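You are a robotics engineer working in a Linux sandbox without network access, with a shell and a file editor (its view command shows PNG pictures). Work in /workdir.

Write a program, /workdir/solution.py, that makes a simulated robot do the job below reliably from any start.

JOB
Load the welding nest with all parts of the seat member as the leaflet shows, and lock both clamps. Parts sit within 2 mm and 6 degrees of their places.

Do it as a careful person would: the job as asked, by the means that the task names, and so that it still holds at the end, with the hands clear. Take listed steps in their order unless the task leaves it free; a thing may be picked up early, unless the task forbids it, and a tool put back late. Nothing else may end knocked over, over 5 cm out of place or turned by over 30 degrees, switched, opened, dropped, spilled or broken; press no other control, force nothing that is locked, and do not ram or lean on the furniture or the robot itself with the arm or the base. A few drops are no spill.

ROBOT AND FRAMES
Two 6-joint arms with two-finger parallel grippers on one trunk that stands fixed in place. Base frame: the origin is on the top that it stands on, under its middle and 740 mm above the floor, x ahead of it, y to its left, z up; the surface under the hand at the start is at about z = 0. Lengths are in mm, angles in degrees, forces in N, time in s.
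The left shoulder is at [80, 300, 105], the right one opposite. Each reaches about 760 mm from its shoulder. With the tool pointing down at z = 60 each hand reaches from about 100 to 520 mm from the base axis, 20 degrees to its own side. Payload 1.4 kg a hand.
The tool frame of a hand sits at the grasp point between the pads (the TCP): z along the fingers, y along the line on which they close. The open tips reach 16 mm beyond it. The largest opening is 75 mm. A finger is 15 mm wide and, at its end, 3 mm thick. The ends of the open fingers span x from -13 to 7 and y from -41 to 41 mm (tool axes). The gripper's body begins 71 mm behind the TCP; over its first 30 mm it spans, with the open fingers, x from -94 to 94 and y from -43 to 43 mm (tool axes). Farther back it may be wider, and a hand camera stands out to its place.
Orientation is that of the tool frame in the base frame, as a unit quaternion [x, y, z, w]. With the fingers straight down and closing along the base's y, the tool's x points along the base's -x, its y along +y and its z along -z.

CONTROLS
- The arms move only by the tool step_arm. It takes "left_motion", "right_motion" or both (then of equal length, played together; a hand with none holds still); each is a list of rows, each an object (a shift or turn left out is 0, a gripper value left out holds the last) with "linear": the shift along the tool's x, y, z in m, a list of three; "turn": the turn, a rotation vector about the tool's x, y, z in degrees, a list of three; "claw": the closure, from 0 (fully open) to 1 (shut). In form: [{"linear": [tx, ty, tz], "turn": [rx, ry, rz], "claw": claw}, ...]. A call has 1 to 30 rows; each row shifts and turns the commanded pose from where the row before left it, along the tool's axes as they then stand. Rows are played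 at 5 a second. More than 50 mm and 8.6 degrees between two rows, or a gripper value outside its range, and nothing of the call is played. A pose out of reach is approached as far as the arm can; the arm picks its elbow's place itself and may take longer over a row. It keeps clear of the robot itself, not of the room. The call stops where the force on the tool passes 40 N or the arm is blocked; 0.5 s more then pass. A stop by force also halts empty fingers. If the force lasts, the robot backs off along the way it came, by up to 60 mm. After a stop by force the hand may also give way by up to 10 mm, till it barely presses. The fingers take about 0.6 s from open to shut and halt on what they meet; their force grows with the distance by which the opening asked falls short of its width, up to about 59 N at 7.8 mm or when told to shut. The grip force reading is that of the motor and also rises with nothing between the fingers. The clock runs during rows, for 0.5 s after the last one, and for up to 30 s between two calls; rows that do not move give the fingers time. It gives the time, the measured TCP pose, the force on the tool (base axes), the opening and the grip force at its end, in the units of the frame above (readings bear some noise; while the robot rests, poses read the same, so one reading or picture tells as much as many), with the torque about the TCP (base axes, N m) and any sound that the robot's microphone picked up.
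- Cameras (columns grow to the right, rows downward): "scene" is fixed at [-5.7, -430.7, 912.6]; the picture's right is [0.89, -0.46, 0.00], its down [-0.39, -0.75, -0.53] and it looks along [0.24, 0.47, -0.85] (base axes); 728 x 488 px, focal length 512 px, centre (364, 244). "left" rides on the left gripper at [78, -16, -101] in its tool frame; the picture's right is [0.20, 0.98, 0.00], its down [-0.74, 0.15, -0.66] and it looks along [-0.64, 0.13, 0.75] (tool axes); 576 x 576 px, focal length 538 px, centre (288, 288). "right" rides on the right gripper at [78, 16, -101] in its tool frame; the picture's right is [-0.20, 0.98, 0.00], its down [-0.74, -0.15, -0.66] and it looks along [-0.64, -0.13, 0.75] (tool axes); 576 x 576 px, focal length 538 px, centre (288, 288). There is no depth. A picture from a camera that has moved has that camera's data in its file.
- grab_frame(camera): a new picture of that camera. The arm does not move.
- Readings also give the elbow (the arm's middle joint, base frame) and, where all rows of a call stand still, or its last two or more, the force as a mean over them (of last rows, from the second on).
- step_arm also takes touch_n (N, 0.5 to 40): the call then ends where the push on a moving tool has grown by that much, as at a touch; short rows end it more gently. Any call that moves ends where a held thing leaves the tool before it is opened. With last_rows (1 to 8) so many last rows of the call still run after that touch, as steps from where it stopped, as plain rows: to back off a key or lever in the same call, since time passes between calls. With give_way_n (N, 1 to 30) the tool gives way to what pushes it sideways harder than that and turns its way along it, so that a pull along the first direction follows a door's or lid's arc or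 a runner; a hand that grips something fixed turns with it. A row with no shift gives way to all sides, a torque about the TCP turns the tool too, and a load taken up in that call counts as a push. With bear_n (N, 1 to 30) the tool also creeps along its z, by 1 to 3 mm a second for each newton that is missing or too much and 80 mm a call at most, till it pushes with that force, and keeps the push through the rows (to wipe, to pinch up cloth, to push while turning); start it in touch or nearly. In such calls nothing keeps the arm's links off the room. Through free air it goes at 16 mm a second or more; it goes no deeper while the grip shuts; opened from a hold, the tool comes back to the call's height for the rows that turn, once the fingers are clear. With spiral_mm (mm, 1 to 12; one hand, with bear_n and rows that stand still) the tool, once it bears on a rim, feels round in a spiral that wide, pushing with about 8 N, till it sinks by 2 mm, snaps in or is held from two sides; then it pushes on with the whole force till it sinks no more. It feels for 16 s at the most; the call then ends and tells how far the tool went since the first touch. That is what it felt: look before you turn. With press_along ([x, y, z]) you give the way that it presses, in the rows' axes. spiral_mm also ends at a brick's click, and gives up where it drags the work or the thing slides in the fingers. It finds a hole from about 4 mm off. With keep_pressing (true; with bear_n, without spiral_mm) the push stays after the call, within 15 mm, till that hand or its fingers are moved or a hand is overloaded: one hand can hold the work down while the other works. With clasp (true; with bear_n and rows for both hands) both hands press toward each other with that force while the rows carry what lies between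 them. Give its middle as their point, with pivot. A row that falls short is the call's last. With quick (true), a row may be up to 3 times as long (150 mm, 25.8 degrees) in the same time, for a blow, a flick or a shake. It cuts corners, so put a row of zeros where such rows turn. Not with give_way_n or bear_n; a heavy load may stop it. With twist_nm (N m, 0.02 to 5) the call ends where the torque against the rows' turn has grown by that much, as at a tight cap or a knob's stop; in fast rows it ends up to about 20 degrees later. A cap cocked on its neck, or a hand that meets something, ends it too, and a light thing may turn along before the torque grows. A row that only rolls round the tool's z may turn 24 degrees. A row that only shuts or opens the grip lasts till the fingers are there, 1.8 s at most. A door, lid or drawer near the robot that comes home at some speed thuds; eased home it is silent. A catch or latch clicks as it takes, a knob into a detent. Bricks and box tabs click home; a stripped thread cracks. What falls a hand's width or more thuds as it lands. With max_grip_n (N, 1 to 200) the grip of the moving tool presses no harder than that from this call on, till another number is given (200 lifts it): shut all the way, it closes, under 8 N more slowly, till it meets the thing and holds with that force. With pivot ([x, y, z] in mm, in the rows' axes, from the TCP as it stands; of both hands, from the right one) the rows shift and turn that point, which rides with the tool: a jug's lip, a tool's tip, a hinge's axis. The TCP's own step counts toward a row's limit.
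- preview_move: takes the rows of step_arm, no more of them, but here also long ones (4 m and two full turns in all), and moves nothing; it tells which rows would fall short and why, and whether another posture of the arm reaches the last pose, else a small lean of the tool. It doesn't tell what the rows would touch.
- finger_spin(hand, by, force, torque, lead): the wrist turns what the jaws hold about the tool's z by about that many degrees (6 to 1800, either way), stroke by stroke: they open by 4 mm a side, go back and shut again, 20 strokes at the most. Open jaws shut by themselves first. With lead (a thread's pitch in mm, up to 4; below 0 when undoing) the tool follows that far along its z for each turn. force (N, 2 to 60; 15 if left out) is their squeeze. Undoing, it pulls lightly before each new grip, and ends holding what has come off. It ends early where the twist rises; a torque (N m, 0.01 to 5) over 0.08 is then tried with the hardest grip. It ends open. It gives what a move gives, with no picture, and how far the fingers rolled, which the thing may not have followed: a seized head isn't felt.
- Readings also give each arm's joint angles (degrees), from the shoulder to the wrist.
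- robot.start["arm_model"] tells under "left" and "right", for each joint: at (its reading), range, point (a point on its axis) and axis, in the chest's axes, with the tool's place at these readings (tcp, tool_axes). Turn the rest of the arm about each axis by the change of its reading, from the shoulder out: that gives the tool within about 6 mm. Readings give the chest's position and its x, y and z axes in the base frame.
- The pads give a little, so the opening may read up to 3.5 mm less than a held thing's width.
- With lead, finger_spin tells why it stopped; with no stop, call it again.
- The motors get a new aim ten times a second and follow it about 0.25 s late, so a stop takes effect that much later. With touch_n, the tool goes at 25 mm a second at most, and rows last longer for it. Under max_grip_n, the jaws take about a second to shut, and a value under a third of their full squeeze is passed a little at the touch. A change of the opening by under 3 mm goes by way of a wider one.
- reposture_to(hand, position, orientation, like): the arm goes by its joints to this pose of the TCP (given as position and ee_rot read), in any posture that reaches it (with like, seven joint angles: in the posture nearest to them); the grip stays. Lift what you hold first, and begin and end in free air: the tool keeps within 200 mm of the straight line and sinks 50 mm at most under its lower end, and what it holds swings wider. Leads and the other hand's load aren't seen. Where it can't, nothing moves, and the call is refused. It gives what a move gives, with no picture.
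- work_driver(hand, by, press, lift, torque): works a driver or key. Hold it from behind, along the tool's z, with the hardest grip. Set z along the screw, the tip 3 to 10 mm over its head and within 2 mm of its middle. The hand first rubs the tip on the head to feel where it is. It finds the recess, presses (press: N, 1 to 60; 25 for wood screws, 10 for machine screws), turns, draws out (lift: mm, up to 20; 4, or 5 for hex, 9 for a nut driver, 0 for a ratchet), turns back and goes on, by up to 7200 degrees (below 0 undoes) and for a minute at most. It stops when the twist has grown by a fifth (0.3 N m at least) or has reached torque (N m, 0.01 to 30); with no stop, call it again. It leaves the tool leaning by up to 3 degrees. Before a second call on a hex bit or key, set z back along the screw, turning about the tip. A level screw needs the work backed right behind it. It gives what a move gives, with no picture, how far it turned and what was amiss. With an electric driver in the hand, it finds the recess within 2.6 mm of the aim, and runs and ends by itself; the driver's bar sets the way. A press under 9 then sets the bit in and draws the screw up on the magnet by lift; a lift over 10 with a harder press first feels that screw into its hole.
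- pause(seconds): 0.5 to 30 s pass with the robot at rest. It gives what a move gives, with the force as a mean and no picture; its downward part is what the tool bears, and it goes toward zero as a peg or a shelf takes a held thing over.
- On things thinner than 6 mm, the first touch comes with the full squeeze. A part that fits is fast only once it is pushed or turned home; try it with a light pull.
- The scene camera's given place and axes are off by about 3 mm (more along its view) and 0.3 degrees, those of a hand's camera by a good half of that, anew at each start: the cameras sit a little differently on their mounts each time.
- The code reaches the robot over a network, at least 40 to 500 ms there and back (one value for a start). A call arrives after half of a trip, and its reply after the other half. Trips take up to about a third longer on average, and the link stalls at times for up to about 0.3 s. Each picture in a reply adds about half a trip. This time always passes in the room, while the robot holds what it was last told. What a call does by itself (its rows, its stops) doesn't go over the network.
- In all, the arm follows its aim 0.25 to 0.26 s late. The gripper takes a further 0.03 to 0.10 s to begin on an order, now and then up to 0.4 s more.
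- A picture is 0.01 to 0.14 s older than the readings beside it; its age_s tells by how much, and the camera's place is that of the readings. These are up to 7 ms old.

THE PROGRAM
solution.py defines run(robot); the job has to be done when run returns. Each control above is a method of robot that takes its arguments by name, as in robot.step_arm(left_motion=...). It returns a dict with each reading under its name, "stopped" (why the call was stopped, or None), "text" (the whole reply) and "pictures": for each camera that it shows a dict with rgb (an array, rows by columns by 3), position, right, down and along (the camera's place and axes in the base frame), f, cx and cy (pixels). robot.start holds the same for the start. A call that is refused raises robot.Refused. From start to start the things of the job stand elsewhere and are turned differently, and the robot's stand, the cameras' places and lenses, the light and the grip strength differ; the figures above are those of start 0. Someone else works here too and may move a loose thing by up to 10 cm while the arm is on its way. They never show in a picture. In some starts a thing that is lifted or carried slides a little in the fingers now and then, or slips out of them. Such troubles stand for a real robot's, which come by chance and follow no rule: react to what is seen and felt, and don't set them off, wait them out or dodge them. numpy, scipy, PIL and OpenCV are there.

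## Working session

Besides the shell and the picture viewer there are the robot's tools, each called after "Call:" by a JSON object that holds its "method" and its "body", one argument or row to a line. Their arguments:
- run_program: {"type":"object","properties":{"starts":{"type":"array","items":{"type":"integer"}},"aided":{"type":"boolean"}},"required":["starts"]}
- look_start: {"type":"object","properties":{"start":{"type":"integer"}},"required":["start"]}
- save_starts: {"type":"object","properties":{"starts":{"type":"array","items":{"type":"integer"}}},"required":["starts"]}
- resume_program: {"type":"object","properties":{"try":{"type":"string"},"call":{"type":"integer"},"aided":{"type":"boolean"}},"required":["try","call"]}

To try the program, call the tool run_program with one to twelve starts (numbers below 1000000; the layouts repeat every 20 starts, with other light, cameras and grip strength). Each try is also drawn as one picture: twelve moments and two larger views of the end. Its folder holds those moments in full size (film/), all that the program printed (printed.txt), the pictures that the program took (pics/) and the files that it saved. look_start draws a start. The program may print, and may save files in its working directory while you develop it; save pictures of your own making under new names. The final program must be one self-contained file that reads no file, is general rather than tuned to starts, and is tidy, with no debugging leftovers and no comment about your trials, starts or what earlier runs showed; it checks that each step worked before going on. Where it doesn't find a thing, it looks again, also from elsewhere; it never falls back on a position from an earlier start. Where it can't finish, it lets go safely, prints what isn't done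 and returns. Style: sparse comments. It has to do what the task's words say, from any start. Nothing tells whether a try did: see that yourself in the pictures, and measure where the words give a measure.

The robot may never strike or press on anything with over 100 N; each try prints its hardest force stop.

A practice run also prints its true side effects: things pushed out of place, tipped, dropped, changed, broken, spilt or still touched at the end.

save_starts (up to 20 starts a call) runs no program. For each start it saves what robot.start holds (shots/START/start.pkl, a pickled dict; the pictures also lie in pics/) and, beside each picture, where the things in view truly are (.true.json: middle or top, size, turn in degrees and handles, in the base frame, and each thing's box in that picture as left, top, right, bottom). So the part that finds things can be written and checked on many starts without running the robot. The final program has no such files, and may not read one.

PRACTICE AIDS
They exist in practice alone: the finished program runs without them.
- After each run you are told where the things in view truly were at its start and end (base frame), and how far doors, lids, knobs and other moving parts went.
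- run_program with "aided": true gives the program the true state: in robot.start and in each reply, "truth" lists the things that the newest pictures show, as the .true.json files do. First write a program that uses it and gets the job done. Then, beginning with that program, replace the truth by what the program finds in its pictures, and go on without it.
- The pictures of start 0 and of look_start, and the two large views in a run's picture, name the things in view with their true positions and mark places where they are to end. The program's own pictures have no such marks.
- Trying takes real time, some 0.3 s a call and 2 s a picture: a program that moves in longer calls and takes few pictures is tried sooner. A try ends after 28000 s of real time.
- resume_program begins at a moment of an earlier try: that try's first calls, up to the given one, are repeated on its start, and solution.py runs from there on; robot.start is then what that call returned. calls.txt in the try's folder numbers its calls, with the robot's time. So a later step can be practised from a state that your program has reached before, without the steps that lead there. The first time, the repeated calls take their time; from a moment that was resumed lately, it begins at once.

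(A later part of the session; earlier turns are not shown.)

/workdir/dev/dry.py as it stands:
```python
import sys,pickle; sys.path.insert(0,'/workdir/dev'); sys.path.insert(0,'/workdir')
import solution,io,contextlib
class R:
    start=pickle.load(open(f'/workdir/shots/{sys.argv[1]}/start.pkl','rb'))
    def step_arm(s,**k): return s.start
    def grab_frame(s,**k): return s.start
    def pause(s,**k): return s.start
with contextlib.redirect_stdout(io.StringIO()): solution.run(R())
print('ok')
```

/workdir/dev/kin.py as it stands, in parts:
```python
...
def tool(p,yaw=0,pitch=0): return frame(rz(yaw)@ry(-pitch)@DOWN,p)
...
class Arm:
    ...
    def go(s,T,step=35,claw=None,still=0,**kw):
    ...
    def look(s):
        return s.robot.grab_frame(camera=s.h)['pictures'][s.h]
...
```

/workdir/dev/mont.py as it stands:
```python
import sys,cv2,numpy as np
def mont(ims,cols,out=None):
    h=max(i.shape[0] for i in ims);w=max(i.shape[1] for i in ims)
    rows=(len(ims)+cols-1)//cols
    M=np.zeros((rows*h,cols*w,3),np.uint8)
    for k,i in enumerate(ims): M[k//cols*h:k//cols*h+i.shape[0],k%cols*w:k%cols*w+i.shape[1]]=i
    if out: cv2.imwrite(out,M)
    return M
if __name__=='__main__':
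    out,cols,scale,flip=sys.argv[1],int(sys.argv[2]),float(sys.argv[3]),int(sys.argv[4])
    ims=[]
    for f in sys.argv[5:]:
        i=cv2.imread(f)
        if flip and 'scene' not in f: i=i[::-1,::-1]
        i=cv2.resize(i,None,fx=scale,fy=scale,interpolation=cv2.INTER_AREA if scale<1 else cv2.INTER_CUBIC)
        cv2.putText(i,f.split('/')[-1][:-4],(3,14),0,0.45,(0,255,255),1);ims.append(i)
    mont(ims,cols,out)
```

View /workdir/tmp/m.png

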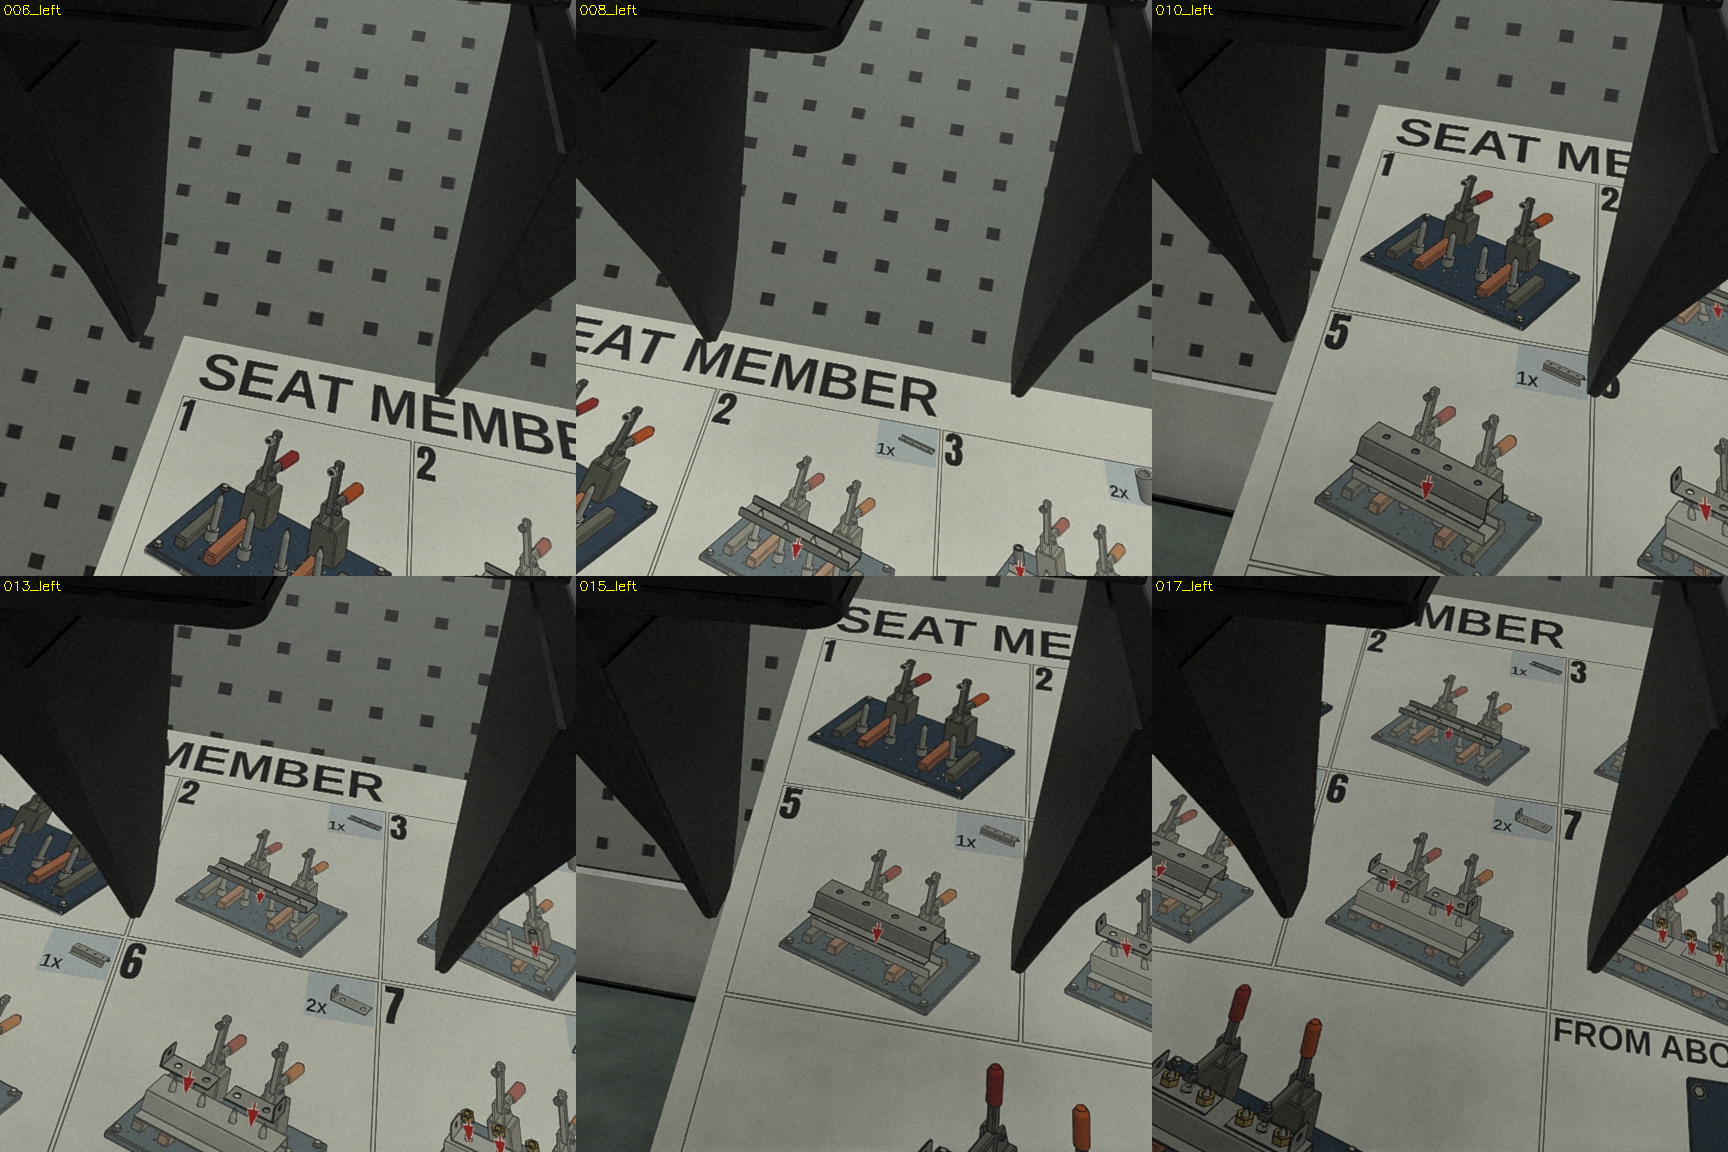

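View /workdir/tmp/m2.png

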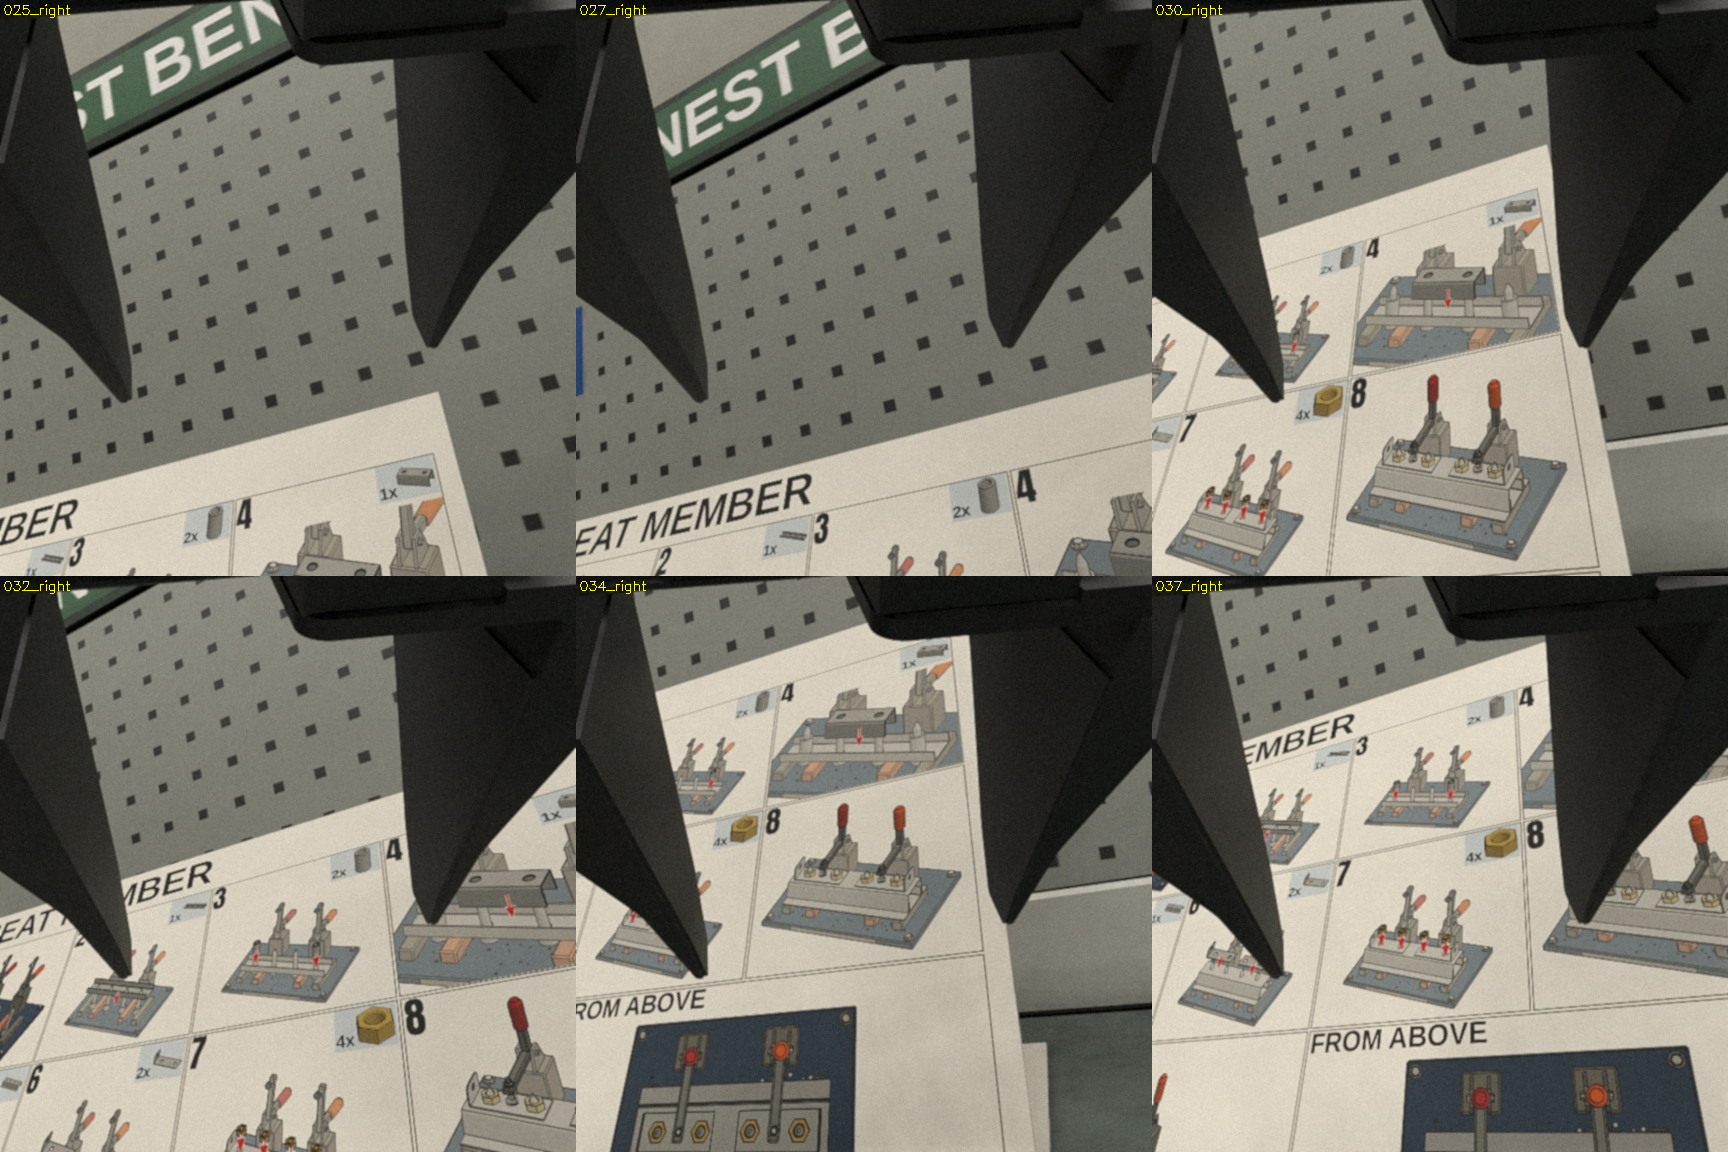

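```bash
cd /workdir; cat > solution.py <<'EOF'
import sys,pickle; sys.path.insert(0,'/workdir/dev')
from kin import *
def run(robot):
    log=[]
    def shot(a,T,**k):
        a.go(T,still=3,**k); p=a.look(); log.append((a.h,p,{k:v for k,v in a.r.items() if k!='pictures'}))
    a=Arm(robot,'left')
    a.go(tool([400,300,260],0,30))
    a.go(tool([560,220,200],0,42))
    shot(a,tool([570,215,70],0,30))
    shot(a,tool([570,150,90],-25,38))
    a.go(tool([560,220,200],0,42))
    a.go(tool([400,300,260],0,30))
    a.go(tool([250,250,170],0,5))
    shot(a,tool([250,100,165],0,3))
    shot(a,tool([200,100,100],0,10))
    shot(a,tool([230,100,70],0,30))
    shot(a,tool([220,40,160],20,3))
    shot(a,tool([250,150,165],-45,3))
    shot(a,tool([290,150,165],-90,3))
    shot(a,tool([300,100,110],-90,0))
    shot(a,tool([300,250,110],-90,0))
    shot(a,tool([350,290,100],-90,25))
    shot(a,tool([400,290,130],-110,10))
    shot(a,tool([380,290,150],-90,35))
    a.go(tool([300,350,150],-45,0))
    shot(a,tool([250,420,110],-70,0))
    shot(a,tool([220,500,80],-70,0))
    shot(a,tool([230,380,130],20,0))
    shot(a,tool([400,422,80],0,0))
    shot(a,tool([430,400,80],70,0))
    for c in (0.4,0.75,1):
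        shot(a,tool([430,400,80],70,0),claw=c)
    a.go(tool([300,450,150],30,0),claw=0)
    a.go(tool([60,550,150],90,0),claw=0)
    b=Arm(robot,'right')
    b.go(tool([400,-300,260],0,30))
    b.go(tool([520,-100,200],30,45))
    shot(b,tool([560,0,70],30,38))
    shot(b,tool([610,60,170],35,66))
    b.go(tool([520,-100,200],30,45))
    b.go(tool([300,-200,160],30,0))
    shot(b,tool([300,0,150],90,3))
    shot(b,tool([300,-70,100],90,20))
    shot(b,tool([300,-110,50],60,0))
    b.go(tool([260,-150,100],60,0))
    shot(b,tool([225,-170,70],80,0))
    shot(b,tool([215,-145,70],0,0))
    shot(b,tool([300,-233,75],0,0))
    for c in (0.4,0.75,1):
        shot(b,tool([300,-233,75],0,0),claw=c)
    b.go(tool([250,-100,140],60,0),claw=0)
    shot(b,tool([170,20,110],112,0))
    b.go(tool([300,-200,160],30,0))
    b.go(tool([300,-450,150],-30,0),claw=0)
    b.go(tool([60,-550,150],-90,0),claw=0)
    robot.grab_frame(camera='scene')
    pickle.dump(log,open('log.pkl','wb'))
EOF
python3 dev/dry.py 0; rm -f log.pkl
```

```text
Traceback (most recent call last):
  File "/workdir/dev/dry.py", line 8, in <module>
    with contextlib.redirect_stdout(io.StringIO()): solution.run(R())
                                                    ~~~~~~~~~~~~^^^^^
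  File "/workdir/solution.py", line 43, in run
    shot(b,tool([300,0,150],90,3))
    ~~~~^^^^^^^^^^^^^^^^^^^^^^^^^^
  File "/workdir/solution.py", line 6, in shot
    a.go(T,still=3,**k); p=a.look(); log.append((a.h,p,{k:v for k,v in a.r.items() if k!='pictures'}))
    ~~~~^^^^^^^^^^^^^^^
  File "/workdir/dev/kin.py", line 55, in go
    assert min(margin(s.h,x) for x in Ts)>0,[ik(s.h,x) for x in Ts]
           ^^^^^^^^^^^^^^^^^^^^^^^^^^^^^^^^
AssertionError: [array([28.24,  9.07, -2.99, 83.64,  0.2 , -8.43]), array([ 32.5 ,  11.13,  -5.23,  83.53,   0.39, -10.83]), array([ 36.47,  13.48,  -7.91,  83.57,   0.58, -13.52]), array([ 40.14,  16.1 , -11.05,  83.78,   0.76, -16.52]), array([ 43.52,  18.99, -14.65,  84.22,   0.94, -19.8 ]), array([ 46.62,  22.14, -18.78,  84.92,   1.13, -23.36]), array([ 49.46,  25.59, -23.5 ,  85.94,   1.32, -27.18]), array([ 52.04,  29.37, -28.94,  87.35,   1.53, -31.26]), array([ 54.4 ,  33.59, -35.33,  89.3 ,   1.75, -35.56])]
```

```bash
cd /workdir; sed -i 's/tool(\[300,0,150\],90,3)/tool([300,0,140],90,6)/' solution.py; python3 dev/dry.py 0; rm -f log.pkl
```

```text
ok
```

Call:
{"method": "run_program", "body": {
  "starts": [0],
  "aided": true
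}}

```text
start 0: the program ran to its end; ended at 112 s after 84 calls; force stops 0; side effects: none; picture: runs/005_start0/film.png
truly, at the start (base frame, mm): narrow channel middle [132.0, 75.0, 9.0], turned -68.0 degrees; short stiffener middle [441.0, 422.0, 16.0], turned -177.0 degrees; flanged pressing middle [260.0, 389.0, 18.0], turned -70.0 degrees; seat bracket middle [503.0, 207.0, 15.0], turned 16.0 degrees; seat bracket middle [230.0, -145.0, 15.0], turned 81.0 degrees; yellow weld nut middle [199.0, -319.0, 5.0], turned 26.0 degrees; yellow weld nut middle [306.0, -106.0, 5.0], turned 12.0 degrees; yellow weld nut middle [506.0, 52.0, 5.0], turned -76.0 degrees; yellow weld nut middle [60.0, -113.0, 5.0], turned 172.0 degrees; red nest clamp middle [417.0, 154.0, 106.0], turned to 98.0 degrees (shut -3.0, open 98.0); orange nest clamp middle [417.0, 46.0, 106.0], turned to 98.0 degrees (shut -3.0, open 98.0); leaflet middle [696.0, 137.0, 133.0], turned -89.0 degrees
truly, at the end (base frame, mm): narrow channel middle [132.0, 75.0, 9.0], turned -68.0 degrees; short stiffener middle [441.0, 422.0, 16.0], turned -177.0 degrees; flanged pressing middle [260.0, 389.0, 18.0], turned -70.0 degrees; crush tube middle [466.0, -148.0, 16.0], turned 172.0 degrees; seat bracket middle [503.0, 207.0, 15.0], turned 16.0 degrees; crush tube middle [314.0, -233.0, 16.0], turned -23.0 degrees; seat bracket middle [230.0, -145.0, 15.0], turned 81.0 degrees; yellow weld nut middle [306.0, -106.0, 5.0], turned 12.0 degrees; yellow weld nut middle [506.0, 52.0, 5.0], turned -76.0 degrees; yellow weld nut middle [60.0, -113.0, 5.0], turned 172.0 degrees
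truly, parts that move: red nest clamp turns from -3 (shut) to 98 (open) degrees: 98 at the start, 98 to 98 on the way, 98 at the end; orange nest clamp turns from -3 (shut) to 98 (open) degrees: 98 at the start, 98 to 98 on the way, 98 at the end
 -0.81  1.96 -0.76  0.82] F [5.8, 4.0, 0.5] w 75.0 None
t 74.8 cmd [ 520. -100.  200.] err [12.7  5.  -1.3] [ 0.52 -1.54 -1.51] dq [ 0.35  1.64 -1.03 -2.28 -1.34  1.17] F [6.5, 2.9, 2.1] w 75.0 None
t 76.8 cmd [ 300. -200.  160.] err [11.   5.  -2.8] [ 1.28 -0.37 -0.93] dq [-0.69  1.87 -1.61 -1.06  1.1   0.21] F [4.5, 2.2, 1.8] w 75.0 None
t 79.9 cmd [300.   0. 140.] err [ 0.4 -6.1  4. ] [-0.16 -0.92 -1.02] dq [-0.27 -1.5   1.35 -0.3  -0.85  0.68] F [-4.7, -6.1, -3.3] w 75.0 None
t 81.9 cmd [300. -70. 100.] err [ 1.  -2.9 -3. ] [-2.02  0.74 -0.94] dq [ 0.02  1.45 -1.3   1.57 -1.18  0.74] F [4.9, 4.1, 2.3] w 75.0 None
t 84.4 cmd [ 300. -110.   50.] err [-1.3  4.6  3.1] [ 1.92 -0.35  1.34] dq [ 0.26 -1.18  0.47 -0.79  1.2  -0.94] F [-3.7, -2.9, -0.7] w 75.0 None
t 85.7 cmd [ 260. -150.  100.] err [ 6.7 10.  -0.1] [ 1.76 -0.3   0.41] dq [ 0.02  1.19 -1.51 -1.08  1.2  -0.38] F [2.3, 3.0, 1.7] w 75.0 None
t 87.5 cmd [ 225. -170.   70.] err [-2.1  0.5  1.1] [-0.27  1.57 -1.28] dq [-0.41  1.03 -1.16  1.42  1.    0.89] F [3.8, 2.3, 1.8] w 75.0 None
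t 91.3 cmd [ 215. -145.   70.] err [-4.6  0.7  0.8] [-0.23  1.37  1.37] dq [ 0.49  0.66 -0.5   1.14  0.7  -0.91] F [0.6, 1.5, 0.6] w 75.0 None
t 93.4 cmd [ 300. -233.   75.] err [-4.5 -1.1 -0.7] [ 0.46  0.34 -0.69] dq [-0.37 -0.85  1.18 -0.12  0.5   0.33] F [-4.3, -1.1, -1.5] w 75.0 None
t 95.2 cmd [ 300. -233.   75.] err [-4.4 -0.9 -0.6] [ 0.46  0.23 -0.69] dq [-0.27 -0.85  1.18 -0.12  0.4   0.33] F [-4.5, -0.5, -1.0] w 45.0 None
t 96.9 cmd [ 300. -233.   75.] err [-4.2 -0.7 -0.5] [ 0.46  0.23 -0.57] dq [-0.27 -0.85  1.08 -0.12  0.4   0.33] F [-3.5, -0.6, -1.7] w 18.9 None
t 98.7 cmd [ 300. -233.   75.] err [-4.1 -0.5 -0.5] [ 0.46  0.23 -0.57] dq [-0.17 -0.85  1.08 -0.12  0.4   0.33] F [-4.0, -0.9, -2.1] w 0.0 None
t 101.2 cmd [ 250. -100.  140.] err [-2.1  2.7 -0.1] [ 1.51 -0.32 -1.69] dq [-0.02 -1.07  1.03 -1.37  0.8   1.68] F [-3.2, -4.1, -2.0] w 75.0 None
t 104.0 cmd [170.  20. 110.] err [-4.3 -8.9  2.5] [-0.63  1.12 -1.06] dq [-0.27 -1.27  1.18  1.    0.9   0.93] F [-1.8, -6.8, -3.5] w 75.0 None
t 107.2 cmd [ 300. -200.  160.] err [ 0.7  1.2 -7.5] [0.15 0.75 1.43] dq [ 0.11  0.47  1.29 -1.26  0.5  -1.29] F [-1.5, -0.8, -3.0] w 75.0 None
t 109.6 cmd [ 300. -450.  150.] err [-5.3  3.5 -0.7] [0.21 0.77 1.4 ] dq [ 0.34 -0.7   1.17  0.33 -0.2  -1.06] F [-3.8, 2.5, -3.2] w 75.0 None
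t 112.0 cmd [  60. -550.  150.] err [1.3 9.9 0.6] [0.81 0.49 0.4 ] dq [ 0.6  -1.44  1.55  0.69 -0.5   0.2 ] F [0.1, 3.6, -2.8] w 75.0 None
```

```bash
cd /workdir/runs/005_start0/pics; ls *.png | tr '\n' ' '; L=($(ls *left.png)); R=($(ls *right.png)); python3 /workdir/dev/mont.py /workdir/tmp/m.png 2 1.3 1 ${L[1]} ${L[2]} ${R[1]} ${R[2]};  python3 /workdir/dev/mont.py /workdir/tmp/m2.png 3 1 1 ${L[@]:3:9}
```

```text
000_left.png 000_right.png 000_scene.png 005_left.png 007_left.png 013_left.png 016_left.png 018_left.png 020_left.png 023_left.png 025_left.png 027_left.png 030_left.png 032_left.png 034_left.png 037_left.png 040_left.png 043_left.png 045_left.png 048_left.png 050_left.png 053_left.png 055_left.png 057_left.png 065_right.png 067_right.png 073_right.png 075_right.png 077_right.png 081_right.png 084_right.png 086_right.png 088_right.png 091_right.png 093_right.png 097_right.png 102_scene.png 
```

View /workdir/tmp/m.png

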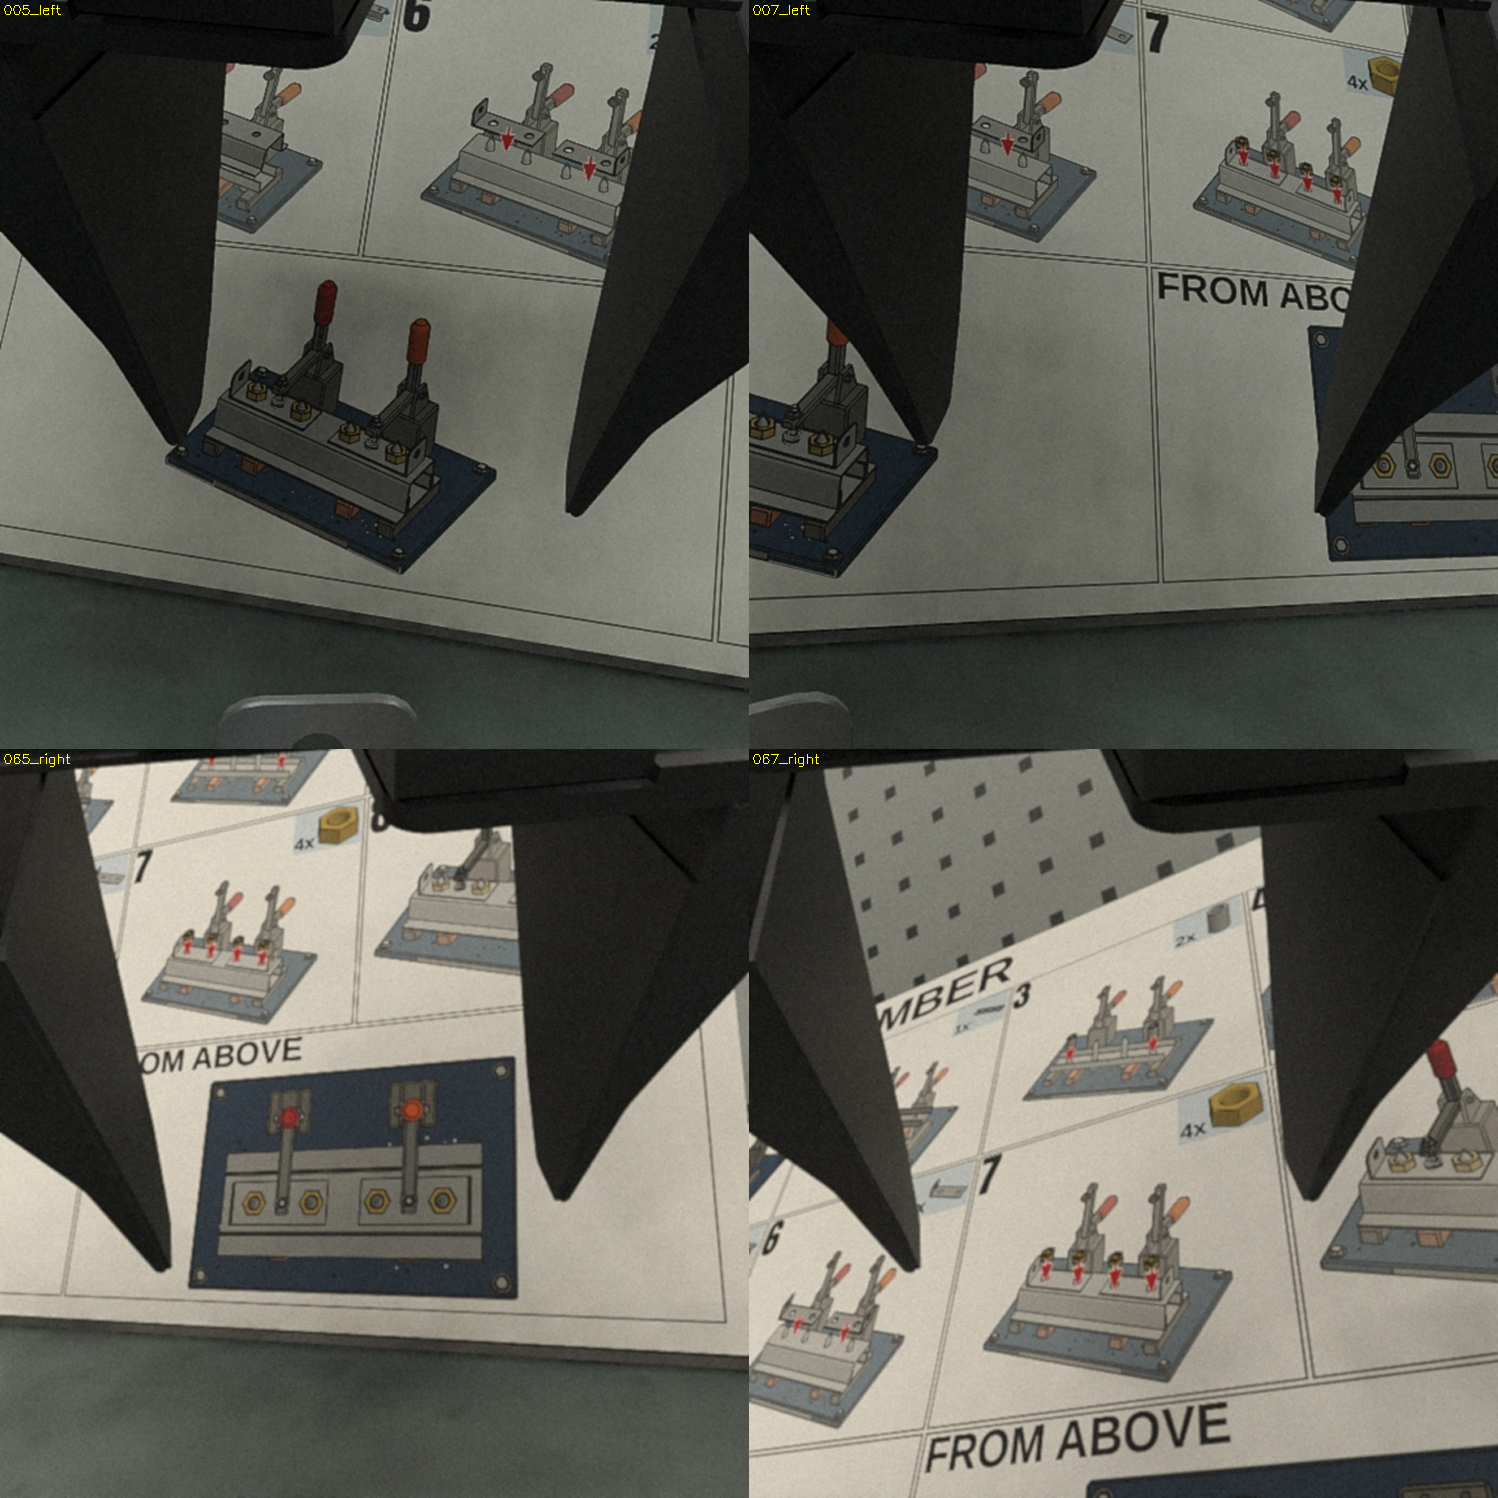

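View /workdir/tmp/m2.png

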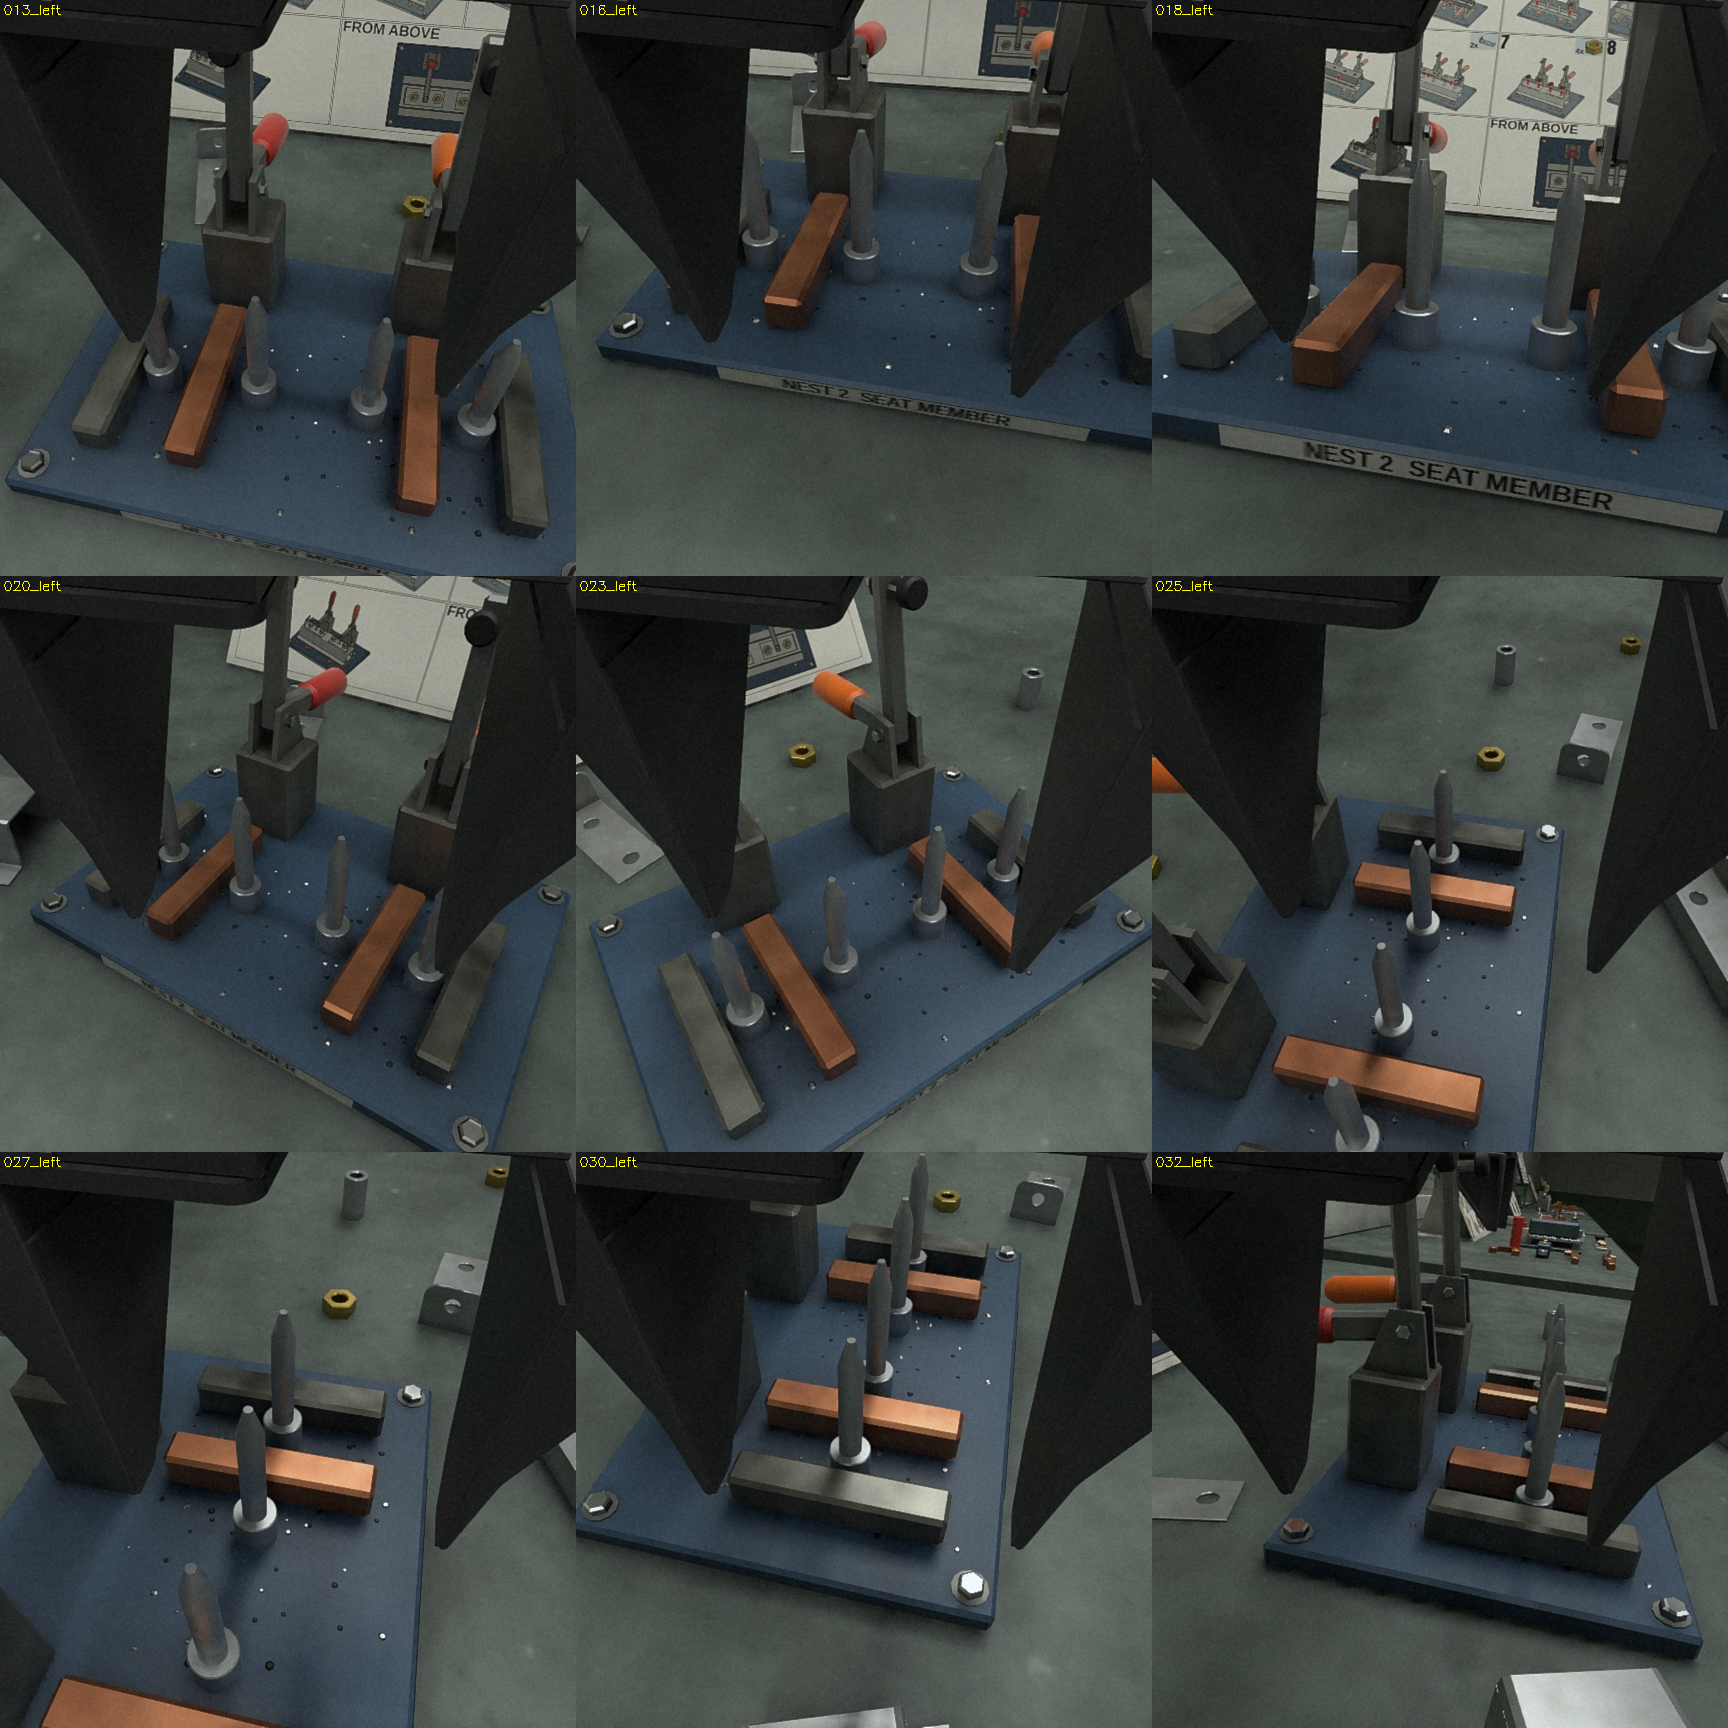

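```bash
cd /workdir/runs/005_start0/pics; python3 /workdir/dev/mont.py /workdir/tmp/m.png 4 0.8 1 034_left.png 037_left.png 040_left.png 043_left.png 045_left.png 048_left.png 053_left.png 057_left.png 075_right.png 077_right.png 081_right.png 084_right.png 086_right.png 091_right.png 097_right.png 073_right.png
```

```text
(no output)
```

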